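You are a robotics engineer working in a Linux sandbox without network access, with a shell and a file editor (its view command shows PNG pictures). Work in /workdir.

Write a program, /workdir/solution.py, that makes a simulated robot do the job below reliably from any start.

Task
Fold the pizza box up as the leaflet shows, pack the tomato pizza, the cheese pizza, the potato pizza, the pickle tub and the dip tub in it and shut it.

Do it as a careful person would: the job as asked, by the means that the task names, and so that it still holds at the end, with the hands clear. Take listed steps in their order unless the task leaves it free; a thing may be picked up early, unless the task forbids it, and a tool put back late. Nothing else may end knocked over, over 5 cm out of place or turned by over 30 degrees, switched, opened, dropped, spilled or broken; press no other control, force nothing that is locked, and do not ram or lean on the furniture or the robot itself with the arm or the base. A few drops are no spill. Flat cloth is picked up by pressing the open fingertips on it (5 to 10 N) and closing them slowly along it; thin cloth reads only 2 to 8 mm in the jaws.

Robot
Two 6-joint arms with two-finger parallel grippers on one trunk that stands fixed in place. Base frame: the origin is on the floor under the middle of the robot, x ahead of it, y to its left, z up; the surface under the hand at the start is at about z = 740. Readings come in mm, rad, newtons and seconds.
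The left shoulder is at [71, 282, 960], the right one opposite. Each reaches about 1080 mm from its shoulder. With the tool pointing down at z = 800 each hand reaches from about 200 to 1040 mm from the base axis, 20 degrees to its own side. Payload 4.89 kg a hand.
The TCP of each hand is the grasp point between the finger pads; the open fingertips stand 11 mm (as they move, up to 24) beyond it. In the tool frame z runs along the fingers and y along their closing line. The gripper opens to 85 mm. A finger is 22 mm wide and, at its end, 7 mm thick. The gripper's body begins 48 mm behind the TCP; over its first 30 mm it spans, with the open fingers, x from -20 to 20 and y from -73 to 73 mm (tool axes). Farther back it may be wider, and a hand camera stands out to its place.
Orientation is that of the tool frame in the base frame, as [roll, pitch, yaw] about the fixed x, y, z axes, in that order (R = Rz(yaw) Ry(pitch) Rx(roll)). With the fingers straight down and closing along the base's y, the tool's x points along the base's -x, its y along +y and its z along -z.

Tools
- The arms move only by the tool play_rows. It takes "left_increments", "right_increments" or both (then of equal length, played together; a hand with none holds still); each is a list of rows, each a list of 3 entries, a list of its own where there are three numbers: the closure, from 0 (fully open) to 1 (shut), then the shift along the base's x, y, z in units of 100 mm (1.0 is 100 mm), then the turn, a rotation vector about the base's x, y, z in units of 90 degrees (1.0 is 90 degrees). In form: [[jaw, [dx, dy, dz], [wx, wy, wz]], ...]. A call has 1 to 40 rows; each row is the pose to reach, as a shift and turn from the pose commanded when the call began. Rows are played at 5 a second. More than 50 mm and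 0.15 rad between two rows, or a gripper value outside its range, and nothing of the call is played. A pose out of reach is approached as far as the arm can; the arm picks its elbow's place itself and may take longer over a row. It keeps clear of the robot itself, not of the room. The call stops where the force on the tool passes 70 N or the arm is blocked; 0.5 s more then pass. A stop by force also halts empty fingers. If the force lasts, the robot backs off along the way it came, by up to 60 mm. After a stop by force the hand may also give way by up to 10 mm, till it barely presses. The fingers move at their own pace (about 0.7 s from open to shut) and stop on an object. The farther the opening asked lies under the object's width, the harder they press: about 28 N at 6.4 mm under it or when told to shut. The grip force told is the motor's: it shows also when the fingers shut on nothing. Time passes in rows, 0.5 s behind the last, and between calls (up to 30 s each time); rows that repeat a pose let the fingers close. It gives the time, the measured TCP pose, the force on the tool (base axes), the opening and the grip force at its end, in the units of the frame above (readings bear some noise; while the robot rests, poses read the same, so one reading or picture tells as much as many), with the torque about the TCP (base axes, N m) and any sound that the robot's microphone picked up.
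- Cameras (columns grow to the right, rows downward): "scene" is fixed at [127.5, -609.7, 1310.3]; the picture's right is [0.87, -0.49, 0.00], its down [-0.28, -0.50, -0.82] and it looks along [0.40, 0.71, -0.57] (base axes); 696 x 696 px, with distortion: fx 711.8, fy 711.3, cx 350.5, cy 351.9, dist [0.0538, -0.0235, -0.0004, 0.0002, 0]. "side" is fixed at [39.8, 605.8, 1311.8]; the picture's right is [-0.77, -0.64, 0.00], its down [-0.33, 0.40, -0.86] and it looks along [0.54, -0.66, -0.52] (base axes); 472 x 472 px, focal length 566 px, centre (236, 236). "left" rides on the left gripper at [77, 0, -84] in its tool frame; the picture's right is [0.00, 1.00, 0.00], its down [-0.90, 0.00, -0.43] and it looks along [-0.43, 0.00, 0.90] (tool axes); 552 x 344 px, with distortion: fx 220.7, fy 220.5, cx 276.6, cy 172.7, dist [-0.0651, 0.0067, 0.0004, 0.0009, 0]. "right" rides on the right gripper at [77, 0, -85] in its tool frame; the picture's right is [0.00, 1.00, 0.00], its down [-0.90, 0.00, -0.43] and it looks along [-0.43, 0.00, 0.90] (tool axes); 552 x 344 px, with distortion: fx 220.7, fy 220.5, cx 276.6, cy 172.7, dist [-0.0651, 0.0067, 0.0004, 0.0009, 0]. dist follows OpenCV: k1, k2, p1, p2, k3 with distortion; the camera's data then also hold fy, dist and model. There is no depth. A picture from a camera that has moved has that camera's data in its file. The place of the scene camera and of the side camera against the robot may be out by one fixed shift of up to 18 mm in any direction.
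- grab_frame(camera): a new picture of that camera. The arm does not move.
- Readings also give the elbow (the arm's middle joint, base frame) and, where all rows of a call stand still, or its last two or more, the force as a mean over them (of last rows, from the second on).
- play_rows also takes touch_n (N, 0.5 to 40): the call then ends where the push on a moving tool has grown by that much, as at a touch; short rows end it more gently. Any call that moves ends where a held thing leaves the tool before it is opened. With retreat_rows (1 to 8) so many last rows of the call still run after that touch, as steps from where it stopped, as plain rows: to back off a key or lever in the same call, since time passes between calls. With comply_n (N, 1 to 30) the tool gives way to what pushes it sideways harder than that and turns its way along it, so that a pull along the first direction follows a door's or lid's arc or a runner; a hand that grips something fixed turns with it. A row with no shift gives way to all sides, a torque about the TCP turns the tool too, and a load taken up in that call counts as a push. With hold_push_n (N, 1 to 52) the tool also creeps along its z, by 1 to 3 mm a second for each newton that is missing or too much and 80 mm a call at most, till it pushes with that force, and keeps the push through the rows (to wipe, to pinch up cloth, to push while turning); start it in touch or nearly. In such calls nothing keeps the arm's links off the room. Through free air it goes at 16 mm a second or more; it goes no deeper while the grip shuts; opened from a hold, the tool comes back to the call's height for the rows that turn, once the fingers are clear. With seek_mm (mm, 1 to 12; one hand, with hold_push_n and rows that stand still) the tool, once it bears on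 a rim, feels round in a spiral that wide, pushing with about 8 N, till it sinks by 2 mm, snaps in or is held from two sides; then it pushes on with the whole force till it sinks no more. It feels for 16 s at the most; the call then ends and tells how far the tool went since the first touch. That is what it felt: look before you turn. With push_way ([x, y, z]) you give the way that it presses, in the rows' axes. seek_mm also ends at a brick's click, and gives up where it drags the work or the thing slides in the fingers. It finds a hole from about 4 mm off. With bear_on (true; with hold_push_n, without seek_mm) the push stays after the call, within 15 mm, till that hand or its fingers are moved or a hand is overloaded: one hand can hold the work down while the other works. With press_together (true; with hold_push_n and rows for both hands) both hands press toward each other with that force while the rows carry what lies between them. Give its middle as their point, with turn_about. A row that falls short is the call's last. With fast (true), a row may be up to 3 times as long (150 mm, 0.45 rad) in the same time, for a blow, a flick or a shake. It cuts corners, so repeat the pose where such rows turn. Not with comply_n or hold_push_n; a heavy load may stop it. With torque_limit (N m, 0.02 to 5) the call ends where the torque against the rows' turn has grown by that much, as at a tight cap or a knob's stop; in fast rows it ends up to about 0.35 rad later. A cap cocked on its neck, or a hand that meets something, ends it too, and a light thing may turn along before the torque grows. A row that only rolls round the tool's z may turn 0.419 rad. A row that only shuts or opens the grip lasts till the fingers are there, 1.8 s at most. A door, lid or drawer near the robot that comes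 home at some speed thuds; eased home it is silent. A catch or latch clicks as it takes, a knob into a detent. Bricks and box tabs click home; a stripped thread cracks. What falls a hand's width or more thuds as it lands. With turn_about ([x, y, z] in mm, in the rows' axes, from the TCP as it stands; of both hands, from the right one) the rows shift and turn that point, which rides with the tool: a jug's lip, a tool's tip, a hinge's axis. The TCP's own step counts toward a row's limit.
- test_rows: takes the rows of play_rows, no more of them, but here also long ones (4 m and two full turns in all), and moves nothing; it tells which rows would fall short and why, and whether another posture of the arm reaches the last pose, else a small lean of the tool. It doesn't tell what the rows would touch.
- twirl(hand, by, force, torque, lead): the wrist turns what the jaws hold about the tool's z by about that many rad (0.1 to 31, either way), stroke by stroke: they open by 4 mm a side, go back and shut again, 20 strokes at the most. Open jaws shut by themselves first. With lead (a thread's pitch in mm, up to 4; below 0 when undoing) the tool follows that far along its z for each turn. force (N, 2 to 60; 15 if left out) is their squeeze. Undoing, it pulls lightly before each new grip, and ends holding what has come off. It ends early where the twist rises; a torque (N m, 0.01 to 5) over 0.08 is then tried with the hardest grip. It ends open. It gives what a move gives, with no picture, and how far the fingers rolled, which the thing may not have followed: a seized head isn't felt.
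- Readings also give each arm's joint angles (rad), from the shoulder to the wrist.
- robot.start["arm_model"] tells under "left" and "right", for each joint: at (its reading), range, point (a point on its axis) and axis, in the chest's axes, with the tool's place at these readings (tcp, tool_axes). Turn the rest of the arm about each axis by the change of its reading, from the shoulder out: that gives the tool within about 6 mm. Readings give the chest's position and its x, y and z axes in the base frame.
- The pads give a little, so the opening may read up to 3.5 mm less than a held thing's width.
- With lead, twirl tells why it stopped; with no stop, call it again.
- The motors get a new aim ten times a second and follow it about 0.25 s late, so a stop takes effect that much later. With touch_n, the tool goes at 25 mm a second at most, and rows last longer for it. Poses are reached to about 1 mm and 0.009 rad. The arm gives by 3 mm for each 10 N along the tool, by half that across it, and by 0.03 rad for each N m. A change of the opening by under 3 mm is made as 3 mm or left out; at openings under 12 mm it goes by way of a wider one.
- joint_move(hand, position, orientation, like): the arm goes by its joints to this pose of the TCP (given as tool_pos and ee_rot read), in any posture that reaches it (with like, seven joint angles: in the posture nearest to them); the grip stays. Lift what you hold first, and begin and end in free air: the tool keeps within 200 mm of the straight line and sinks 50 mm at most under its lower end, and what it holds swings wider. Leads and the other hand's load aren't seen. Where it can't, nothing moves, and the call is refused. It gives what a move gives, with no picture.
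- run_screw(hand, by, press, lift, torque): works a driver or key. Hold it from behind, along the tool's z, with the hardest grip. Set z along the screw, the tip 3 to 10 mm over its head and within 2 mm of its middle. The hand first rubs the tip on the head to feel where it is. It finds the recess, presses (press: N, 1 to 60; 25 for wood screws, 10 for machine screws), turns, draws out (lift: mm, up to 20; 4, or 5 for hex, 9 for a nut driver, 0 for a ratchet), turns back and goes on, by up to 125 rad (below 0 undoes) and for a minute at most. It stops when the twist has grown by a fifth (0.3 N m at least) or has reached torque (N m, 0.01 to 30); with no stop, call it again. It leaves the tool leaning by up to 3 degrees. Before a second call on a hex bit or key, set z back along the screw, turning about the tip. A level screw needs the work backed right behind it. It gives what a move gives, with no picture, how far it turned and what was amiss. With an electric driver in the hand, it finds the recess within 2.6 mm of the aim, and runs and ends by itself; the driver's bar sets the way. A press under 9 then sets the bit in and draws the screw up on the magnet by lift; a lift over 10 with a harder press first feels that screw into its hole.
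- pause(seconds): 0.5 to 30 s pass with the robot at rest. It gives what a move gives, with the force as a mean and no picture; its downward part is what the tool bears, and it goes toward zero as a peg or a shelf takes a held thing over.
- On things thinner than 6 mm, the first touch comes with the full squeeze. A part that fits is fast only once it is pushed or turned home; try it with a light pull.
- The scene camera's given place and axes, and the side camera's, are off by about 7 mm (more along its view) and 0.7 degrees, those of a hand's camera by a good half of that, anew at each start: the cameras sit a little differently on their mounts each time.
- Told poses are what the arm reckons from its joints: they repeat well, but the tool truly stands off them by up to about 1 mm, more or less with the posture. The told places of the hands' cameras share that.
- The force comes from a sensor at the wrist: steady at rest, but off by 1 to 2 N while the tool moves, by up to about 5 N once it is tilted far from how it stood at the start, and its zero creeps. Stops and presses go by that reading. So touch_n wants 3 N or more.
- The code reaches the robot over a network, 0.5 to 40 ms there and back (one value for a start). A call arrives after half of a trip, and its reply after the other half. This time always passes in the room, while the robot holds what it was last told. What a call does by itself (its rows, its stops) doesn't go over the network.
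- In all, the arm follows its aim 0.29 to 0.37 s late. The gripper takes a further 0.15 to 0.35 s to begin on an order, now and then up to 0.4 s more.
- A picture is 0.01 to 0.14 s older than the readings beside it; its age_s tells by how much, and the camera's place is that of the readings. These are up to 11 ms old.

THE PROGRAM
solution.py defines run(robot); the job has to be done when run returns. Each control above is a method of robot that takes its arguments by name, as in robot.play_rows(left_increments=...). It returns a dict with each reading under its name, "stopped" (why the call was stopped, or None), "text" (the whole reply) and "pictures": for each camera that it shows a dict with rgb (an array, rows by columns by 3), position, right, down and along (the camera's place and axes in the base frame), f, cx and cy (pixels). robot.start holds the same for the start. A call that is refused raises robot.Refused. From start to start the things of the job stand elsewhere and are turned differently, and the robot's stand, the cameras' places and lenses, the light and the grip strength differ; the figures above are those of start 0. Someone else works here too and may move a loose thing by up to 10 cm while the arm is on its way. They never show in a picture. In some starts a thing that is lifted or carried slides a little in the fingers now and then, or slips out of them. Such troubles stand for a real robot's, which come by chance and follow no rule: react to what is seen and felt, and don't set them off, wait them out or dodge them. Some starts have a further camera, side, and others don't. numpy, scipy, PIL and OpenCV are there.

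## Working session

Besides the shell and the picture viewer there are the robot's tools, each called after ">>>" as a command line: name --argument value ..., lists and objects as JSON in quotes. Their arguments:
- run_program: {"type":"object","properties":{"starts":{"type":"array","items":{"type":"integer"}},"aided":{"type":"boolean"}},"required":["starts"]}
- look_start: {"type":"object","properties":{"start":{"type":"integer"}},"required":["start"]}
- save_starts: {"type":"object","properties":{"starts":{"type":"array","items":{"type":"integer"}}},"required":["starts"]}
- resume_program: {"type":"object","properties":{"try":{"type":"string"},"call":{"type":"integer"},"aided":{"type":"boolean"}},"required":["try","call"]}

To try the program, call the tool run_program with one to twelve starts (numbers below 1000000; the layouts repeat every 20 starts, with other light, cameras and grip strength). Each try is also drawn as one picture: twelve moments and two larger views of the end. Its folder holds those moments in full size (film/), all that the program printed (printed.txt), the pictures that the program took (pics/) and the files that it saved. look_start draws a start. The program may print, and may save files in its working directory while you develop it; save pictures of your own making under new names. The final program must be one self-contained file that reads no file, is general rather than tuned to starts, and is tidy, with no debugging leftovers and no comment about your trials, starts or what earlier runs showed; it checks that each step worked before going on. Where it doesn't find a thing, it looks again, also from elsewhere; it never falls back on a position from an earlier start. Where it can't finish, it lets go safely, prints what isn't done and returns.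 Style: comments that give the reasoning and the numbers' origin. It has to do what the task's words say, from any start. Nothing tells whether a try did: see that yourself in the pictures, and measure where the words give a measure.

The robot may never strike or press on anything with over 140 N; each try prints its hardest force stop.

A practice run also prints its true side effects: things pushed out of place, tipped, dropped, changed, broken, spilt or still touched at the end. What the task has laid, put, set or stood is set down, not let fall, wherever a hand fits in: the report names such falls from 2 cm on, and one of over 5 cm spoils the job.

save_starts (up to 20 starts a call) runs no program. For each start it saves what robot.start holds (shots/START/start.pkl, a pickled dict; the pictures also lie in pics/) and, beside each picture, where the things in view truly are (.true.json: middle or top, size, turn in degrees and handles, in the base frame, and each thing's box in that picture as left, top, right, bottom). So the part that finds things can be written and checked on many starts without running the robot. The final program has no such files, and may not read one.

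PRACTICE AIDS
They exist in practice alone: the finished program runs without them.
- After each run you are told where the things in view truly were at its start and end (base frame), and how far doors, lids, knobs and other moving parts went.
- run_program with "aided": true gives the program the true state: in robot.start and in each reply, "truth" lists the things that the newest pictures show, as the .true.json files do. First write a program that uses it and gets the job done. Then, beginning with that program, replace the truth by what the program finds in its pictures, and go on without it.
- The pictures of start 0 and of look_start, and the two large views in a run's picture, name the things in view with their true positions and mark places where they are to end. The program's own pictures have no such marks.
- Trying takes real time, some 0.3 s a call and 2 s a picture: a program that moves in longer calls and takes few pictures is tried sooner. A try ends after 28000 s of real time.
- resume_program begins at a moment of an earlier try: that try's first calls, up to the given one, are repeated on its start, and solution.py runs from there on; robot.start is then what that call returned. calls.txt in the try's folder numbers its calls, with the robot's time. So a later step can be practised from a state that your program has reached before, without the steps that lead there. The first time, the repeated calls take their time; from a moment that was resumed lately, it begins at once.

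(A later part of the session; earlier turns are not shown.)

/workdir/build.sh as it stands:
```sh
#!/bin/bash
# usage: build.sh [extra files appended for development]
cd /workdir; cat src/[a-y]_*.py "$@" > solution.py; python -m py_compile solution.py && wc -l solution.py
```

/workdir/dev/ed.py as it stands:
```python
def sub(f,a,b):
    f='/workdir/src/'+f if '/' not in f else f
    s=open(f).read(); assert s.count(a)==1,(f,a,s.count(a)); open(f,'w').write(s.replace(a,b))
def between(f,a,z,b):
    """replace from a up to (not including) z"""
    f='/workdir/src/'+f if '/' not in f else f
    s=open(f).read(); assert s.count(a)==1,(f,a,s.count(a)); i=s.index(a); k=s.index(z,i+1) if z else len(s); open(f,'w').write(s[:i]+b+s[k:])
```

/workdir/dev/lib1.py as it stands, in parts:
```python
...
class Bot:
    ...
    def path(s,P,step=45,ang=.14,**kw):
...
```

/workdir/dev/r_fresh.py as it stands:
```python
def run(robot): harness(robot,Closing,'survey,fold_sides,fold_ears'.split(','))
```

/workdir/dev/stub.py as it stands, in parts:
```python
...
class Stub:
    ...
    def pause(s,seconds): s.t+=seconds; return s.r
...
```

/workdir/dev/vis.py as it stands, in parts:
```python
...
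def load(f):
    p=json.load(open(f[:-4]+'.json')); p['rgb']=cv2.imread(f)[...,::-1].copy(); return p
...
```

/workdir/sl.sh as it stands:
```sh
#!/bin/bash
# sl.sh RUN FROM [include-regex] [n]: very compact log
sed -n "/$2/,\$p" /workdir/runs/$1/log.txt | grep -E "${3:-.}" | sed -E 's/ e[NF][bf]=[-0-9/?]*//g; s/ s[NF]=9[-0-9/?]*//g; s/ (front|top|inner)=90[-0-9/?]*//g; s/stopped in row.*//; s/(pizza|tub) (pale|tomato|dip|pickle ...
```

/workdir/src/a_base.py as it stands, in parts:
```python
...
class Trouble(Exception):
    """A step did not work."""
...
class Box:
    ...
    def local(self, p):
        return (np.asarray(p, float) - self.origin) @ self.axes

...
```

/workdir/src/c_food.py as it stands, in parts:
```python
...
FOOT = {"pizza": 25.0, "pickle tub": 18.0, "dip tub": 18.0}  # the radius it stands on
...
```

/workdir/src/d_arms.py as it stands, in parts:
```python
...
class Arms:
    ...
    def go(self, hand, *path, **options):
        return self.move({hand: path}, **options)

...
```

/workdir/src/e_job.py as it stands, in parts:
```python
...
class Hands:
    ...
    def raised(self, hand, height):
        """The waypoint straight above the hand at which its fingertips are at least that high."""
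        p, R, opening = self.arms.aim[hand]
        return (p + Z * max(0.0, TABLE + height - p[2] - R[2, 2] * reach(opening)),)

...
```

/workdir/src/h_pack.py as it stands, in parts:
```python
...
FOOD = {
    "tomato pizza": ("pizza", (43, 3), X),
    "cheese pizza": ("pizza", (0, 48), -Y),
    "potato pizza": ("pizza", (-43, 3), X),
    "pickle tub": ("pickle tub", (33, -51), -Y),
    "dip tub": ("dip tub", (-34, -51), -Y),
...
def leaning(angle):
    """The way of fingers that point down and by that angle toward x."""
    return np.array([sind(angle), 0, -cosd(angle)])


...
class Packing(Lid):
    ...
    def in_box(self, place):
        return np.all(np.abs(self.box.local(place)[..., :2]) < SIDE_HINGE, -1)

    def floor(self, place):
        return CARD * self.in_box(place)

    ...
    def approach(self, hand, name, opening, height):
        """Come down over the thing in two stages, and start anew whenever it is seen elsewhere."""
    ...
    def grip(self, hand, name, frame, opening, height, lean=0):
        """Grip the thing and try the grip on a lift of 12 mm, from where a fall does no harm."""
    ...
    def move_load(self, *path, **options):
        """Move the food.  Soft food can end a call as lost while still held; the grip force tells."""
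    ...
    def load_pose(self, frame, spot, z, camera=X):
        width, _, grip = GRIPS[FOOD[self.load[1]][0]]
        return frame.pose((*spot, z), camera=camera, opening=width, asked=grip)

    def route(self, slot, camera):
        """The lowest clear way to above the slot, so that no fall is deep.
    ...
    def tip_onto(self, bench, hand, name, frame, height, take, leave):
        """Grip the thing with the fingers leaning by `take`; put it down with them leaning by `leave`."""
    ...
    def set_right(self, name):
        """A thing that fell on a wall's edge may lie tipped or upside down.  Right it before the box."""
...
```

>>> run_program --starts '[124,112,104]' --aided true

```text
start 124: the program ran to its end; ended at 250 s after 177 calls; force stops 0; side effects: none; picture: runs/090_start124/film.png
truly, at the start (base frame, mm): pizza box middle [573.0, 74.0, 741.0], turned -179.0 degrees; tomato pizza middle [774.0, 33.0, 750.0], turned 125.0 degrees; pizza box inside top [573.0, 72.0, 743.0], turned -179.0 degrees; cheese pizza middle [790.0, -258.0, 750.0], turned 56.0 degrees; potato pizza middle [772.0, 156.0, 750.0], turned 110.0 degrees; pickle tub middle [729.0, 255.0, 750.0], turned -178.0 degrees; dip tub middle [765.0, -143.0, 750.0], turned 103.0 degrees; pizza box right lid wing middle [477.0, -159.0, 741.0], turned to 0.0 degrees (shut 90.0, open 0.0); pizza box inner wall middle [569.0, 245.0, 741.0], turned to 0.0 degrees (shut 90.0, open 0.0); pizza box lid flap middle [581.0, -260.0, 741.0], turned to 0.0 degrees (shut 90.0, open 0.0); pizza box wall top middle [569.0, 218.0, 741.0], turned to -0.0 degrees (shut 90.0, open 0.0); pizza box lid middle [578.0, -154.0, 741.0], turned to 0.0 degrees (shut 90.0,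 open 0.0); pizza box front wall middle [570.0, 190.0, 741.0], turned to -0.0 degrees (shut 90.0, open 0.0); pizza box left front ear middle [681.0, 194.0, 741.0], turned to -0.0 degrees (shut 90.0, open 0.0); small croquette middle [520.0, -365.0, 759.0], turned -90.0 degrees; chicken bite middle [442.0, -360.0, 758.0], turned -90.0 degrees
truly, at the end (base frame, mm): pizza box middle [573.0, 74.0, 741.0], turned -179.0 degrees; tomato pizza middle [774.0, 33.0, 750.0], turned 124.0 degrees; pizza box inside top [573.0, 72.0, 743.0], turned -179.0 degrees; cheese pizza middle [790.0, -258.0, 750.0], turned 56.0 degrees; potato pizza middle [774.0, 157.0, 750.0], turned 108.0 degrees; pickle tub middle [729.0, 255.0, 750.0], turned -178.0 degrees; dip tub middle [765.0, -143.0, 750.0], turned 103.0 degrees; leaflet middle [931.0, 30.0, 873.0], turned -90.0 degrees; pizza box left side middle [684.0, 76.0, 741.0], turned to 0.0 degrees (shut 90.0, open 0.0); pizza box left back ear middle [687.0, -39.0, 741.0], turned to 0.0 degrees (shut 90.0, open 0.0); glazed rib middle [520.0, -465.0, 758.0], turned -90.0 degrees; small croquette middle [520.0, -365.0, 759.0], turned -90.0 degrees; chicken bite middle [442.0, -427.0, 758.0], turned -90.0 degrees; chicken bite middle [442.0, -360.0, 758.0], turned -90.0 degrees; chicken bite middle [442.0, -494.0, 758.0], turned -90.0 degrees; steel food tray middle [482.0, -460.0, 746.0], turned -90.0 degrees
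truly, parts that move: pizza box right lid wing turns from 90 (shut) to 0 (open) degrees: 0 at the start, 0 to 0 on the way, 0 at the end; pizza box inner wall turns from 90 (shut) to 0 (open) degrees: 0 at the start, 0 to 0 on the way, 0 at the end; pizza box lid flap turns from 90 (shut) to 0 (open) degrees: 0 at the start, 0 to 0 on the way, 0 at the end; pizza box wall top turns from 90 (shut) to 0 (open) degrees: -0 at the start, -0 to -0 on the way, -0 at the end; pizza box lid turns from 90 (shut) to 0 (open) degrees: 0 at the start, 0 to 0 on the way, 0 at the end; pizza box front wall turns from 90 (shut) to 0 (open) degrees: -0 at the start, -0 to -0 on the way, -0 at the end; pizza box left front ear turns from 90 (shut) to 0 (open) degrees: -0 at the start, -0 to -0 on the way, -0 at the end; pizza box left side turns from 90 (shut) to 0 (open) degrees: 0 at the start, 0 to 0 on the way, 0 at the end

start 112: the program ran to its end; ended at 242 s after 176 calls; force stops 0; side effects: none; picture: runs/090_start112/film.png
truly, at the start (base frame, mm): pizza box middle [580.0, 45.0, 741.0], turned 167.0 degrees; tomato pizza middle [831.0, 68.0, 750.0], turned -3.0 degrees; pizza box inside top [580.0, 43.0, 743.0], turned 167.0 degrees; cheese pizza middle [799.0, -14.0, 750.0], turned 168.0 degrees; potato pizza middle [813.0, -101.0, 750.0], turned -160.0 degrees; pickle tub middle [802.0, 155.0, 750.0], turned 168.0 degrees; dip tub middle [725.0, -242.0, 750.0], turned -124.0 degrees; pizza box left lid wing middle [625.0, -203.0, 741.0], turned to 0.0 degrees (shut 90.0, open 0.0); pizza box right front ear middle [500.0, 185.0, 741.0], turned to -0.0 degrees (shut 90.0, open 0.0); pizza box lid middle [527.0, -176.0, 741.0],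 turned to 0.0 degrees (shut 90.0, open 0.0); pizza box left back ear middle [661.0, -94.0, 741.0], turned to 0.0 degrees (shut 90.0, open 0.0); pizza box wall top middle [614.0, 185.0, 741.0], turned to -0.0 degrees (shut 90.0, open 0.0); pizza box front wall middle [607.0, 158.0, 741.0], turned to -0.0 degrees (shut 90.0, open 0.0); pizza box inner wall middle [620.0, 212.0, 741.0], turned to 0.0 degrees (shut 90.0, open 0.0); pizza box lid flap middle [502.0, -280.0, 741.0], turned to 0.0 degrees (shut 90.0, open 0.0); pizza box right side middle [472.0, 71.0, 741.0], turned to 0.0 degrees (shut 90.0, open 0.0)
truly, at the end (base frame, mm): pizza box middle [580.0, 45.0, 741.0], turned 167.0 degrees; tomato pizza middle [831.0, 71.0, 750.0], turned -4.0 degrees; pizza box inside top [580.0, 43.0, 743.0], turned 167.0 degrees; cheese pizza middle [799.0, -10.0, 750.0], turned 169.0 degrees; potato pizza middle [813.0, -99.0, 750.0], turned -134.0 degrees; pickle tub middle [802.0, 155.0, 750.0], turned 168.0 degrees; dip tub middle [725.0, -242.0, 750.0], turned -124.0 degrees; leaflet middle [979.0, -38.0, 873.0], turned -90.0 degrees; chicken bite middle [492.0, -410.0, 758.0], turned -90.0 degrees; pizza box left front ear middle [716.0, 133.0, 741.0], turned to -0.0 degrees (shut 90.0, open 0.0); chicken bite middle [492.0, -477.0, 758.0], turned -90.0 degrees; small croquette middle [570.0, -415.0, 759.0], turned -90.0 degrees; pizza box left side middle [688.0, 19.0, 741.0], turned to 0.0 degrees (shut 90.0, open 0.0); glazed rib middle [570.0, -515.0, 758.0], turned -90.0 degrees; chicken bite middle [492.0, -544.0, 758.0], turned -90.0 degrees; steel food tray middle [532.0, -510.0, 746.0], turned -90.0 degrees
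truly, parts that move: pizza box left lid wing turns from 90 (shut) to 0 (open) degrees: 0 at the start, 0 to 0 on the way, 0 at the end; pizza box right front ear turns from 90 (shut) to 0 (open) degrees: -0 at the start, -0 to -0 on the way, -0 at the end; pizza box lid turns from 90 (shut) to 0 (open) degrees: 0 at the start, 0 to 0 on the way, 0 at the end; pizza box left back ear turns from 90 (shut) to 0 (open) degrees: 0 at the start, 0 to 0 on the way, 0 at the end; pizza box wall top turns from 90 (shut) to 0 (open) degrees: -0 at the start, -0 to -0 on the way, -0 at the end; pizza box front wall turns from 90 (shut) to 0 (open) degrees: -0 at the start, -0 to -0 on the way, -0 at the end; pizza box inner wall turns from 90 (shut) to 0 (open) degrees: 0 at the start, 0 to 0 on the way, 0 at the end; pizza box lid flap turns from 90 (shut) to 0 (open) degrees: 0 at the start, 0 to 0 on the way, 0 at the end

start 104: the program ran to its end; ended at 238 s after 177 calls; force stops 0; side effects: none; picture: runs/090_start104/film.png
truly, at the start (base frame, mm): pizza box middle [573.0, 74.0, 741.0], turned -179.0 degrees; tomato pizza middle [774.0, 33.0, 750.0], turned 125.0 degrees; pizza box inside top [573.0, 72.0, 743.0], turned -179.0 degrees; cheese pizza middle [790.0, -258.0, 750.0], turned 56.0 degrees; potato pizza middle [772.0, 156.0, 750.0], turned 110.0 degrees; pickle tub middle [729.0, 255.0, 750.0], turned -178.0 degrees; dip tub middle [765.0, -143.0, 750.0], turned 103.0 degrees; pizza box lid flap middle [581.0, -260.0, 741.0], turned to 0.0 degrees (shut 90.0, open 0.0); pizza box lid middle [578.0, -154.0, 741.0], turned to 0.0 degrees (shut 90.0, open 0.0); small croquette middle [520.0, -365.0, 759.0], turned -90.0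 degrees; pizza box left lid wing middle [679.0, -154.0, 741.0], turned to 0.0 degrees (shut 90.0, open 0.0); pizza box right lid wing middle [477.0, -159.0, 741.0], turned to 0.0 degrees (shut 90.0, open 0.0); chicken bite middle [442.0, -360.0, 758.0], turned -90.0 degrees; pizza box back wall middle [576.0, -43.0, 741.0], turned to -0.0 degrees (shut 90.0, open 0.0); sauce tub middle [632.0, -470.0, 755.0], turned -90.0 degrees; glazed rib middle [520.0, -465.0, 758.0], turned -90.0 degrees
truly, at the end (base frame, mm): pizza box middle [573.0, 74.0, 741.0], turned -179.0 degrees; tomato pizza middle [774.0, 33.0, 750.0], turned 124.0 degrees; pizza box inside top [573.0, 72.0, 743.0], turned -179.0 degrees; cheese pizza middle [789.0, -254.0, 750.0], turned 56.0 degrees; potato pizza middle [772.0, 156.0, 750.0], turned 109.0 degrees; pickle tub middle [729.0, 255.0, 750.0], turned -178.0 degrees; dip tub middle [765.0, -143.0, 750.0], turned 103.0 degrees; leaflet middle [931.0, 30.0, 873.0], turned -90.0 degrees; pizza box left side middle [684.0, 76.0, 741.0], turned to 0.0 degrees (shut 90.0, open 0.0); pizza box left back ear middle [687.0, -39.0, 741.0], turned to 0.0 degrees (shut 90.0, open 0.0); glazed rib middle [520.0, -465.0, 758.0], turned -90.0 degrees; small croquette middle [520.0, -365.0, 759.0], turned -90.0 degrees; chicken bite middle [442.0, -427.0, 758.0], turned -90.0 degrees; chicken bite middle [442.0, -360.0, 758.0], turned -90.0 degrees; chicken bite middle [442.0, -494.0, 758.0], turned -90.0 degrees; steel food tray middle [482.0, -460.0, 746.0], turned -90.0 degrees
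truly, parts that move: pizza box lid flap turns from 90 (shut) to 0 (open) degrees: 0 at the start, 0 to 0 on the way, 0 at the end; pizza box lid turns from 90 (shut) to 0 (open) degrees: 0 at the start, 0 to 0 on the way, 0 at the end; pizza box left lid wing turns from 90 (shut) to 0 (open) degrees: 0 at the start, 0 to 0 on the way, 0 at the end; pizza box right lid wing turns from 90 (shut) to 0 (open) degrees: 0 at the start, 0 to 0 on the way, 0 at the end; pizza box back wall turns from 90 (shut) to 0 (open) degrees: -0 at the start, -0 to -0 on the way, -0 at the end; pizza box left front ear turns from 90 (shut) to 0 (open) degrees: -0 at the start, -0 to -0 on the way, -0 at the end; pizza box left side turns from 90 (shut) to 0 (open) degrees: 0 at the start, 0 to 0 on the way, 0 at the end; pizza box front wall turns from 90 (shut) to 0 (open) degrees: -0 at the start, -0 to -0 on the way, -0 at the end
```

```bash
cd /workdir && for r in runs/090_*; do echo $r; cat $r/log.txt; done
```

```text
runs/090_start104
pot l | 54.5: 54.8/0.5(0.1..1.0) dz1 t0 | 53.5: 54.5/1.2(0.9..1.4) dz0 t0 | 52.5: 53.1/1.2(0.8..1.4) dz1 t0 | 51.5: 52.8/1.3(0.9..1.8) dz1 t0
che r | 54.5: 53.6/1.0(0.9..1.4) dz1 t0 | 53.5: 53.9/0.6(0.2..0.8) dz1 t0 | 52.5: 53.1/0.8(0.3..1.2) dz1 t0 | 51.5: 51.9/1.4(1.2..1.8) dz1 t0
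tom l | 54.5: 54.8/0.4(0.3..0.5) dz1 t0 | 53.5: 53.9/0.7(0.4..1.1) dz1 t0 | 52.5: 53.1/0.8(0.5..1.4) dz0 t0 | 51.5: 51.9/1.3(0.9..1.5) dz1 t0
runs/090_start112
pot r | 54.5: 54.7/0.7(0.1..1.1) dz0 t0 | 53.5: 53.6/0.5(0.0..1.2) dz-16 t0 | 52.5: 53.2/1.3(0.9..1.6) dz-0 t0 | 51.5: 52.1/1.9(1.7..2.1) dz-0 t0
che r | 54.5: 54.7/0.4(0.1..0.7) dz1 t0 | 53.5: 54.0/0.9(0.4..1.7) dz0 t0 | 52.5: 52.4/1.2(0.9..1.6) dz1 t0 | 51.5: 52.1/1.4(1.1..1.8) dz0 t0
tom l | 54.5: 54.7/0.6(0.4..1.0) dz-1 t0 | 53.5: 54.3/0.9(0.6..1.2) dz-0 t0 | 52.5: 52.4/1.9(1.6..2.3) dz-0 t0 | 51.5: 51.7/2.4(1.8..3.0) dz-1 t2
runs/090_start124
pot l | 54.5: 54.8/0.7(0.2..1.0) dz0 t0 | 53.5: 54.1/0.9(0.6..1.4) dz0 t0 | 52.5: 53.5/1.4(1.0..1.7) dz1 t0 | 51.5: 52.5/1.4(0.7..1.9) dz1 t0
che r | 54.5: 55.1/0.6(0.4..1.5) dz0 t0 | 53.5: 54.1/0.8(0.4..1.3) dz1 t0 | 52.5: 53.1/0.8(0.4..1.1) dz1 t0 | 51.5: 52.1/1.3(1.1..1.9) dz1 t0
tom l | 54.5: 53.5/0.8(0.4..1.1) dz1 t0 | 53.5: 53.5/0.6(0.4..1.0) dz1 t0 | 52.5: 53.1/1.1(0.5..1.6) dz1 t0 | 51.5: 52.1/1.4(0.9..1.8) dz1 t0
```

```bash
cd /workdir; python - <<'E'
import sys; sys.path.insert(0,'dev')
from ed import *
f='h_pack.py'
between(f,'# kind: width, the fingertips','# The food lies between','''# kind: width, the fingertips' height on it, and the opening that grips it.  A pizza gives like a
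# sponge, by 2 mm a newton.  At 51.5 mm it is held with 1.3 to 2.4 N, three times what it needs, and
# stays under the 7 N that dent it even while the jaws overshoot by 5 mm and more.
GRIPS = {"pizza": (58.0, 5.0, 51.5), "pickle tub": (44.0, 8.0, 41.0), "dip tub": (44.0, 8.0, 41.0)}
''')
between(f,'    def grip(self, hand','    def move_load','''    def grip(self, hand, name, frame, height, opening, shut, lean=0):
        """Grip the thing and try the grip on a lift of 12 mm, from where a fall does no harm."""
        arms, width = self.arms, GRIPS[FOOD[name][0]][0]

        def pose(z):
            return frame.pose((0, 0, height + z), leaning(lean), X, width)[:2]

        arms.go(hand, (*pose(27), opening))
        if arms.go(hand, pose(0), step=4, touch_n=4):
            raise Trouble(f"a finger met something beside the {name}")
        arms.go(hand, (None, None, shut))  # in one row: small steps overshoot
        arms.pause(2)  # on soft food the jaws hunt for that long
        slid = arms.go(hand, pose(12), step=6)
        if not slid and self.holds(hand):
            self.load = hand, name, frame
            return True
        if self.holds(hand):
            arms.go(hand, pose(0), step=4, touch_n=4)
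        arms.go(hand, (None, None, opening))
        return False

    def pick(self, hand, name):
        """The jaws come down 7 mm clear of it on each side; in the box there is only room for 4."""
        width, height, shut = GRIPS[FOOD[name][0]]
        place = self.food[name]
        opening, height = width + (8 if self.in_box(place) else 14), height + self.floor(place)
        for _ in range(3):
            if self.grip(hand, name, self.approach(hand, name, opening, height), height, opening, shut):
                return
        raise Trouble(f"the {name} could not be gripped")

    def holds(self, hand):
        """Empty jaws read 0.3 N at most.  On a pizza the reading scatters, so a low one is taken again."""
        def felt():
            return self.arms.reply[hand + "_grip_force"] > 0.5

        for _ in range(3):
            if not felt():
                self.arms.pause(0.5)
        return felt()

''')
between(f,'    def load_pose(','    def route(','''    def load_pose(self, frame, spot, z, camera=X, lean=0):
        """A waypoint for the hand with the food in it; its jaws stay as they are."""
        return frame.pose((*spot, z), leaning(lean), camera, GRIPS[FOOD[self.load[1]][0]][0])[:2]

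''')
between(f,'    def tip_onto(','    def set_right(','''    def tip_onto(self, bench, hand, name, frame, height, take, leave):
        """Grip the thing with the fingers leaning by `take`; put it down with them leaning by `leave`.

        The jaws may miss its rim, so they shut to the width of its foot.
        """
        kind = FOOD[name][0]
        opening = GRIPS[kind][0] + 12
        self.arms.go(hand, self.raised(hand, 80), frame.pose((0, 0, 80), leaning(take), opening=opening))
        if not self.grip(hand, name, frame, height, opening, 2 * FOOT[kind], take):
            raise Trouble(f"the {name} could not be gripped")
        self.load, self.fell[name] = (hand, name, bench), bench.origin
        high = 50 if take else 110  # from elsewhere it has to clear the walls
        self.move_load(self.raised(hand, high), self.load_pose(bench, (0, 0), high, X, take),
                       self.load_pose(bench, (0, 0), 45, X, leave), step=28)
        self.move_load(self.load_pose(bench, (0, 0), 3, X, leave), step=4, touch_n=4)
        self.arms.go(hand, (None, None, opening + 8))
        self.load = None
        self.arms.go(hand, self.raised(hand, 80), bench.pose((0, 0, 110), opening=85.0), step=25)

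''')
E
grep -n "load_pose\|clearance(" src/*.py; cat dev/x_drop.py; cat dev/x_drop2.py; cat drop.sh fresh.sh
```

```text
src/h_pack.py:34:def clearance(pose, points, load=None):
src/h_pack.py:126:        room = [min(enough, clearance(frame.pose((0, 0, height), opening=opening), points)) for frame in frames]
src/h_pack.py:205:    def load_pose(self, frame, spot, z, camera=X, lean=0):
src/h_pack.py:222:                path = [self.load_pose(frame, (0, 0), level), *[self.load_pose(self.box, p, level) for p in way],
src/h_pack.py:223:                        self.load_pose(self.box, slot, level, camera)]
src/h_pack.py:225:                if all(clearance(pose, points, load) > 10 for pose in poses):
src/h_pack.py:236:            self.move_load(self.load_pose(self.box, slot, 200, camera), step=28)
src/h_pack.py:246:        self.move_load(*[self.load_pose(frame, spot, z, camera) for z in ((high, 72) if high > 76 else ())], step=28)
src/h_pack.py:247:        self.move_load(self.load_pose(frame, spot, height, camera), step=5, touch_n=4)
src/h_pack.py:261:                self.move_load(self.raised(hand, 210), self.load_pose(frame, (0, 0), 210), step=28)
src/h_pack.py:300:        self.move_load(self.raised(hand, high), self.load_pose(bench, (0, 0), high, X, take),
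src/h_pack.py:301:                       self.load_pose(bench, (0, 0), 45, X, leave), step=28)
src/h_pack.py:302:        self.move_load(self.load_pose(bench, (0, 0), 3, X, leave), step=4, touch_n=4)
DROPS=__D__
class Exp(Closing):
    def carry(s,slot,camera):
        hand,name,_=s.load
        if name not in DROPS: return super().carry(slot,camera)
        off=DROPS.pop(name); y=slot[1]
        s.move_load(*s.route((-86.4+off,y),X),step=28); s.arms.go(hand,(None,None,85.0))
        s.load=None; s.fell[name]=s.box.world((-86.4+off+30,y,0)); raise Trouble('dropped on purpose')
    def look_fallen(s,hand,name):
        g=globals(); ff=g['find_fallen']; sc=[]
        def f(views,*a):
            r=ff(views,*a); sc.append(r[0]); pickle.dump((name,s.spy.T.get(name),[v.__dict__ for v in views],s.fell[name],dict(s.food),s.box.place,s.box.mirror),open('fall_%d.pkl'%s.spy.n,'wb')); return r
        g['find_fallen']=f
        try: r=super().look_fallen(hand,name); t=s.spy.T.get(name,{}); s.L('FALLEN',name,'%.2f'%sc[0],r[0],r[1],s.box.local(r[2]),'true',t and s.box.local(t.get('centre')),t.get('tilt')); return r
        except Trouble: s.L('FALLEN none',sc,s.spy.T.get(name)); raise
        finally: g['find_fallen']=ff
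    def pack_one(s,name):
        s.fell=getattr(s,'fell',{}); super().pack_one(name)
class Exp(Closing):
    def pack(s):
        r=np.random.default_rng(int(abs(s.box.place[0])//7)); s.drops={n:r.uniform(-30,8) for n in r.choice(list(FOOD),2,replace=False)}; super().pack()
    def look(s,*a,**k):
        f=super().look(*a,**k)
        if s.holder: s.L('HOLDOFF %.1f'%apart(s.tip(s.holder),s.hold_spot))
        return f
    def carry(s,slot,camera):
        hand,name,_=s.load
        if name not in s.drops: return super().carry(slot,camera)
        off=s.drops.pop(name); y=slot[1]; path=s.route((-86.4+off,y),X); s.move_load(*path[:-1],step=28)
        p,R,w=path[-1]; s.arms.go(hand,(p,R,w),(p+s.box.axes@[27,0,0],R,85.0),step=28)
        s.load=None; s.fell[name]=s.arms.tip(hand); raise Trouble('dropped on purpose')
    def look_fallen(s,hand,name):
        g=globals(); ff=g['find_fallen']; sc=[]
        def f(views,*a):
            r=ff(views,*a); sc.append(r[0]); pickle.dump((name,s.spy.T.get(name),[v.__dict__ for v in views],s.fell[name],dict(s.food),s.box.place,s.box.mirror),open('fall_%d.pkl'%s.spy.n,'wb')); return r
        g['find_fallen']=f
        try: r=super().look_fallen(hand,name); t=s.spy.T.get(name,{}); s.L('FALLEN',name,'%.2f'%sc[0],r[0],r[1],s.box.local(r[2]),'true',t and s.box.local(t.get('centre')),t.get('tilt')); return r
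        except Trouble: s.L('FALLEN none',sc,s.spy.T.get(name)); raise
        finally: g['find_fallen']=ff
def run(robot): harness(robot,Exp,'survey,fold_sides,fold_ears,fold_front,raise_lid,fold_wings,fold_flap,pack,shut'.split(','))
#!/bin/bash
cd /workdir; sed "s#__D__#$2#" dev/x_drop.py > dev/x_tmp.py; ./exp.sh $1 pack dev/x_tmp.py ${3:-drops}
#!/bin/bash
cd /workdir; echo "def run(robot): harness(robot,$1,'$2'.split(','))" > dev/r_fresh.py
./build.sh src/z_debug.py dev/r_fresh.py
```

```bash
cd /workdir && cat > dev/x_log.py <<'E'
class Log(Closing):
    def look_fallen(s,hand,name):
        g=globals(); ff=g['find_fallen']; sc=[]
        def f(views,*a):
            r=ff(views,*a); sc.append(r[0]); pickle.dump((name,s.spy.T.get(name),[v.__dict__ for v in views],s.fell[name],dict(s.food),s.box.place,s.box.mirror),open('fall_%d.pkl'%s.spy.n,'wb')); return r
        g['find_fallen']=f
        try: r=super().look_fallen(hand,name); t=s.spy.T.get(name,{}); s.L('FALLEN',name,'%.2f'%sc[0],r[0],r[1],s.box.local(r[2]),'true',t and s.box.local(t.get('centre')),t.get('tilt')); return r
        except Trouble: s.L('FALLEN none',sc,s.spy.T.get(name)); raise
        finally: g['find_fallen']=ff
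ALL='survey,fold_sides,fold_ears,fold_front,raise_lid,fold_wings,fold_flap,pack,shut'.split(',')
E
echo "def run(robot): harness(robot,Log,ALL)" > dev/r_fresh.py; ./build.sh src/z_debug.py dev/x_log.py dev/r_fresh.py; cat exp.sh
```

```text
1976 solution.py
#!/bin/bash
# usage: exp.sh RUNDIR STATE FILE step,step  -> experiment class Exp from FILE
cd /workdir; f=runs/$1/state_$2.txt
echo -e "FINE.update(${5:-dict()})
def run(robot): harness(robot,Exp,'$4'.split(','),'$(sed -n 2p $f)')" > dev/r_resume.py
./build.sh src/z_debug.py $3 dev/r_resume.py; echo call $(sed -n 1p $f)
```

>>> run_program --starts '[121,124]' --aided true

```text
start 121: the program ran to its end; ended at 1391 s after 757 calls; force stops 1, the hardest at 70 N; side effects: none; picture: runs/091_start121/film.png
truly, at the start (base frame, mm): pizza box middle [446.0, 108.0, 741.0], turned -175.0 degrees; tomato pizza middle [715.0, 140.0, 750.0], turned 161.0 degrees; pizza box inside top [446.0, 106.0, 743.0], turned -175.0 degrees; cheese pizza middle [709.0, 32.0, 750.0], turned 150.0 degrees; potato pizza middle [713.0, -93.0, 750.0], turned 161.0 degrees; pickle tub middle [677.0, 241.0, 750.0], turned 35.0 degrees; dip tub middle [715.0, -184.0, 750.0], turned -140.0 degrees; cheese potato price card middle [782.0, 518.0, 781.0], turned -90.0 degrees; card holder middle [781.0, 633.0, 811.0], turned -90.0 degrees; pizza box left lid wing middle [565.0, -114.0, 741.0], turned to 0.0 degrees (shut 90.0, open 0.0); pizza box lid flap middle [473.0, -225.0, 741.0], turned to 0.0 degrees (shut 90.0, open 0.0); pizza box left front ear middle [547.0, 234.0, 741.0], turned to -0.0 degrees (shut 90.0, open 0.0); slotted block middle [782.0, 575.0, 754.0], turned -90.0 degrees; pizza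 box lid middle [464.0, -119.0, 741.0], turned to 0.0 degrees (shut 90.0, open 0.0); potato rack middle [602.0, 575.0, 765.0], turned -90.0 degrees; small croquette middle [470.0, -365.0, 759.0], turned -90.0 degrees
truly, at the end (base frame, mm): pizza box middle [429.0, 318.0, 741.0], turned -175.0 degrees; tomato pizza middle [385.0, 310.0, 753.0], turned 166.0 degrees; pizza box inside top [429.0, 316.0, 743.0], turned -175.0 degrees; cheese pizza middle [432.0, 268.0, 753.0], turned 64.0 degrees; potato pizza middle [471.0, 315.0, 753.0], turned 166.0 degrees; pickle tub middle [391.0, 362.0, 753.0], turned 14.0 degrees; dip tub middle [458.0, 367.0, 753.0], turned 32.0 degrees; pizza box wall top middle [422.0, 406.0, 791.0], turned to 86.0 degrees (shut 90.0, open 0.0); pizza box right side middle [343.0, 311.0, 766.0], turned to 89.9 degrees (shut 90.0, open 0.0); pizza box inner wall middle [422.0, 403.0, 767.0], turned to 93.1 degrees (shut 90.0, open 0.0); pizza box left side middle [515.0, 325.0, 766.0], turned to 91.5 degrees (shut 90.0, open 0.0); pizza box front wall middle [422.0, 410.0, 766.0], turned to 89.4 degrees (shut 90.0, open 0.0); pizza box right back ear middle [377.0, 224.0, 766.0], turned to 86.5 degrees (shut 90.0, open 0.0); pizza box right front ear middle [365.0, 402.0, 766.0], turned to 89.6 degrees (shut 90.0, open 0.0); pizza box left back ear middle [494.0, 233.0, 765.0], turned to 85.6 degrees (shut 90.0, open 0.0); pizza box left front ear middle [478.0, 411.0, 765.0], turned to 89.6 degrees (shut 90.0, open 0.0)
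truly, parts that move: pizza box left lid wing turns from 90 (shut) to 0 (open) degrees: 0 at the start, 0 to 172 on the way, 95 at the end; pizza box lid flap turns from 90 (shut) to 0 (open) degrees: 0 at the start, -1.3 to 94 on the way, 60.5 at the end; pizza box left front ear turns from 90 (shut) to 0 (open) degrees: -0 at the start, -70.8 to 91.9 on the way, 89.6 at the end; pizza box lid turns from 90 (shut) to 0 (open) degrees: 0 at the start, -0.2 to 78.2 on the way, 35.5 at the end; pizza box front wall turns from 90 (shut) to 0 (open) degrees: -0 at the start, -0 to 90.6 on the way, 89.4 at the end; pizza box wall top turns from 90 (shut) to 0 (open) degrees: -0 at the start, -0 to 97.2 on the way, 86 at the end; pizza box inner wall turns from 90 (shut) to 0 (open) degrees: 0 at the start, 0 to 107.8 on the way, 93.1 at the end; pizza box right lid wing turns from 90 (shut) to 0 (open) degrees: 0 at the start, 0 to 172 on the way, 93.3 at the end
While trying to pack the pickle tub: the pickle tub slipped out.
While trying to pack the pickle tub: a finger met something beside the pickle tub.
While trying to pack the dip tub: the dip tub slipped out.
While trying to pack the dip tub: the dip tub slipped out.
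While trying to pack the dip tub: the dip tub slipped out.
While trying to shut the lid: a move stopped: stopped in row 8 (right hand): the force on the tool passed its limit at 70 N (the readings are from after the stop); the commanded pose is now the measured one.
While trying to shut the lid: the box was not recognised.
While trying to shut the lid: the box was not recognised.
While trying to shut the lid: the box was not recognised.
FAILED in shut could not shut the lid

start 124: the program ran to its end; ended at 623 s after 335 calls; force stops 0; side effects: none; picture: runs/091_start124/film.png
truly, at the start (base frame, mm): pizza box middle [573.0, 74.0, 741.0], turned -179.0 degrees; tomato pizza middle [774.0, 33.0, 750.0], turned 125.0 degrees; pizza box inside top [573.0, 72.0, 743.0], turned -179.0 degrees; cheese pizza middle [790.0, -258.0, 750.0], turned 56.0 degrees; potato pizza middle [772.0, 156.0, 750.0], turned 110.0 degrees; pickle tub middle [729.0, 255.0, 750.0], turned -178.0 degrees; dip tub middle [765.0, -143.0, 750.0], turned 103.0 degrees; pizza box right lid wing middle [477.0, -159.0, 741.0], turned to 0.0 degrees (shut 90.0, open 0.0); pizza box inner wall middle [569.0, 245.0, 741.0], turned to 0.0 degrees (shut 90.0, open 0.0); pizza box lid flap middle [581.0, -260.0, 741.0], turned to 0.0 degrees (shut 90.0, open 0.0); pizza box wall top middle [569.0, 218.0, 741.0], turned to -0.0 degrees (shut 90.0, open 0.0); pizza box lid middle [578.0, -154.0, 741.0], turned to 0.0 degrees (shut 90.0, open 0.0); pizza box front wall middle [570.0, 190.0, 741.0], turned to -0.0 degrees (shut 90.0, open 0.0); pizza box left front ear middle [681.0, 194.0, 741.0], turned to -0.0 degrees (shut 90.0, open 0.0); small croquette middle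 [520.0, -365.0, 759.0], turned -90.0 degrees; chicken bite middle [442.0, -360.0, 758.0], turned -90.0 degrees
truly, at the end (base frame, mm): pizza box middle [571.0, 72.0, 741.0], turned -179.0 degrees; tomato pizza middle [528.0, 67.0, 753.0], turned 125.0 degrees; pizza box inside top [571.0, 71.0, 743.0], turned -179.0 degrees; cheese pizza middle [572.0, 23.0, 753.0], turned -33.0 degrees; potato pizza middle [614.0, 68.0, 753.0], turned 110.0 degrees; pickle tub middle [538.0, 122.0, 753.0], turned 93.0 degrees; dip tub middle [605.0, 123.0, 753.0], turned 44.0 degrees; pizza box wall top middle [570.0, 161.0, 791.0], turned to 87.3 degrees (shut 90.0, open 0.0); pizza box front wall middle [570.0, 164.0, 766.0], turned to 89.4 degrees (shut 90.0, open 0.0); pizza box lid flap middle [570.0, 153.0, 770.0], turned to 86.8 degrees (shut 90.0, open 0.0); pizza box back wall middle [572.0, -20.0, 766.0], turned to 87.4 degrees (shut 90.0, open 0.0); pizza box inner wall middle [570.0, 157.0, 767.0], turned to 91.9 degrees (shut 90.0, open 0.0); pizza box right front ear middle [513.0, 160.0, 766.0], turned to 89.6 degrees (shut 90.0, open 0.0); pizza box left front ear middle [628.0, 161.0, 766.0], turned to 89.6 degrees (shut 90.0, open 0.0); pizza box right back ear middle [513.0, -17.0, 766.0], turned to 89.4 degrees (shut 90.0, open 0.0); pizza box left back ear middle [631.0, -15.0, 766.0], turned to 89.4 degrees (shut 90.0, open 0.0)
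truly, parts that move: pizza box right lid wing turns from 90 (shut) to 0 (open) degrees: 0 at the start, 0 to 172 on the way, 93.9 at the end; pizza box inner wall turns from 90 (shut) to 0 (open) degrees: 0 at the start, 0 to 108.6 on the way, 91.9 at the end; pizza box lid flap turns from 90 (shut) to 0 (open) degrees: 0 at the start, -1.3 to 100.9 on the way, 86.8 at the end; pizza box wall top turns from 90 (shut) to 0 (open) degrees: -0 at the start, -0 to 97.8 on the way, 87.3 at the end; pizza box lid turns from 90 (shut) to 0 (open) degrees: 0 at the start, 0 to 92.8 on the way, 92.8 at the end; pizza box front wall turns from 90 (shut) to 0 (open) degrees: -0 at the start, -0 to 90.5 on the way, 89.4 at the end; pizza box left front ear turns from 90 (shut) to 0 (open) degrees: -0 at the start, -68.4 to 90.2 on the way, 89.6 at the end; pizza box right front ear turns from 90 (shut) to 0 (open) degrees: -0 at the start, -70.4 to 90.1 on the way, 89.6 at the end
ALL DONE 335 calls
```

```bash
cd /workdir && ./sl.sh 091_start121 "STEP pack" "FALLEN|FOUND|tip_onto|grip .*w[345][0-9]/[1-9]|lost|STEP|FAILED" 50; ./sl.sh 091_start124 "STEP pack" "grip .*w[345][0-9]/[1-9]|lost|STEP|FAILED" 20
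```

```text
208 415 STEP pack
214 421 FOUND {'tom': array([714 , 137]), 'che': array([708 , 32]), 'pot': array([712.3, -91]), 'pic': array([675.1, 240]), 'dip': array([715.2, -182]
283 528 move_load l [-145 -51 71] F[-0 0 0] w40.7/0 lost 
310 570 FOUND {'tom': array([400.4, 99]), 'che': array([446.1, 56]), 'pot': array([487.7, 105]), 'dip': array([714.4, -182])}
321 590 FALLEN pickle tub 0.53 78 3 [-153 -65 19] true [-154 -65 20] 78
323 597 tip_onto l [-154 -65 80] F[-0 0 0] w55.7/0 
333 615 tip_onto l [-33 -170 18] F[-0 1 2] w64.5/0 
334 617 tip_onto l [-34 -169 109] F[-0 0 -0] w84.7/0 
344 632 FALLEN pickle tub 0.76 151 -12 [-13 -171 19] true [-15 -172 10] 0
346 638 tip_onto l [-12 -171 79] F[0 0 0] w56.1/0 
369 674 FOUND {'tom': array([400.4, 99]), 'che': array([446.1, 56]), 'pot': array([487.7, 105]), 'pic': array([418.6, 234]), 'dip': array([714.7, -182
403 733 move_load r [-205 148 71] F[0 0 0] w41.1/0 lost 
430 777 FOUND {'tom': array([400.4, 99]), 'che': array([446.1, 56]), 'pot': array([487.7, 105]), 'pic': array([405.6, 153])}
441 797 FALLEN dip tub 0.99 177 15 [-190 78 11] true [-191 79 10] 180
445 807 tip_onto r [-190 78 80] F[-0 -0 0] w56.3/0 
451 816 move_load r [-190 78 110] F[-0 -0 -0] w35.2/0 lost 
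478 859 FOUND {'tom': array([400.4, 99]), 'che': array([446.1, 56]), 'pot': array([487.7, 105]), 'pic': array([405.6, 153]), 'dip': array([638 , 46])}
491 881 FALLEN dip tub 0.99 171 9 [-188 72 13] true [-192 70 10] 180
495 891 tip_onto l [-187 72 80] F[0 0 -0] w56.3/0 
505 910 tip_onto l [-35 -169 10] F[-0 0 0] w64.0/0 
506 912 tip_onto l [-34 -170 109] F[0 0 -0] w84.7/0 
516 926 FALLEN dip tub 0.64 75 237 [-34 -172 20] true [-38 -169 10] 180
518 933 tip_onto l [-34 -172 80] F[-0 -0 0] w58.1/0 
526 947 move_load l [-34 -170 44] F[1 0 -1] w35.6/0 lost 
553 991 FOUND {'tom': array([400.4, 99]), 'che': array([446.1, 56]), 'pot': array([487.7, 105]), 'pic': array([405.6, 153])}
564 1011 FALLEN dip tub 0.95 174 -9 [-3 -172 12] true [-4 -172 10] 180
568 1021 tip_onto l [-2 -172 80] F[-0 0 0] w56.1/0 
578 1038 tip_onto l [-35 -169 9] F[0 0 0] w64.5/0 
579 1040 tip_onto l [-34 -170 109] F[0 0 -0] w85.1/0 
589 1054 FALLEN dip tub 0.66 78 237 [-34 -173 19] true [-36 -169 10] 180
591 1062 tip_onto l [-33 -174 79] F[0 0 0] w55.2/0 
601 1080 tip_onto l [-36 -170 23] F[1 0 -2] w64.9/0 
602 1082 tip_onto l [-34 -169 110] F[-0 0 -0] w85.1/0 
612 1097 FALLEN dip tub 0.89 171 -12 [-32 -171 13] true [-34 -171 10] 180
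615 1105 tip_onto l [-25 -171 80] F[2 0 -2] w56.3/0 
625 1123 tip_onto l [-33 -169 17] F[-0 1 2] w64.5/0 
626 1125 tip_onto l [-34 -169 110] F[0 0 -0] w85.1/0 
627 1127 tip_onto l [-34 -169 80] F[2 0 -2] w56.3/0 
637 1144 tip_onto l [-33 -170 15] F[0 0 2] w64.5/0 
638 1146 tip_onto l [-34 -169 109] F[-0 0 -0] w84.7/0 
648 1159 FALLEN dip tub 1.00 -21 -18 [-31 -169 15] true [-32 -170 10] 0
668 1191 STEP shut
751 1385 FAILED could not shut the lid
210 415 STEP pack
225 438 grip l [-203 39 4] F[-0 -0 0] w54.5/0 lost 
310 569 STEP shut
```

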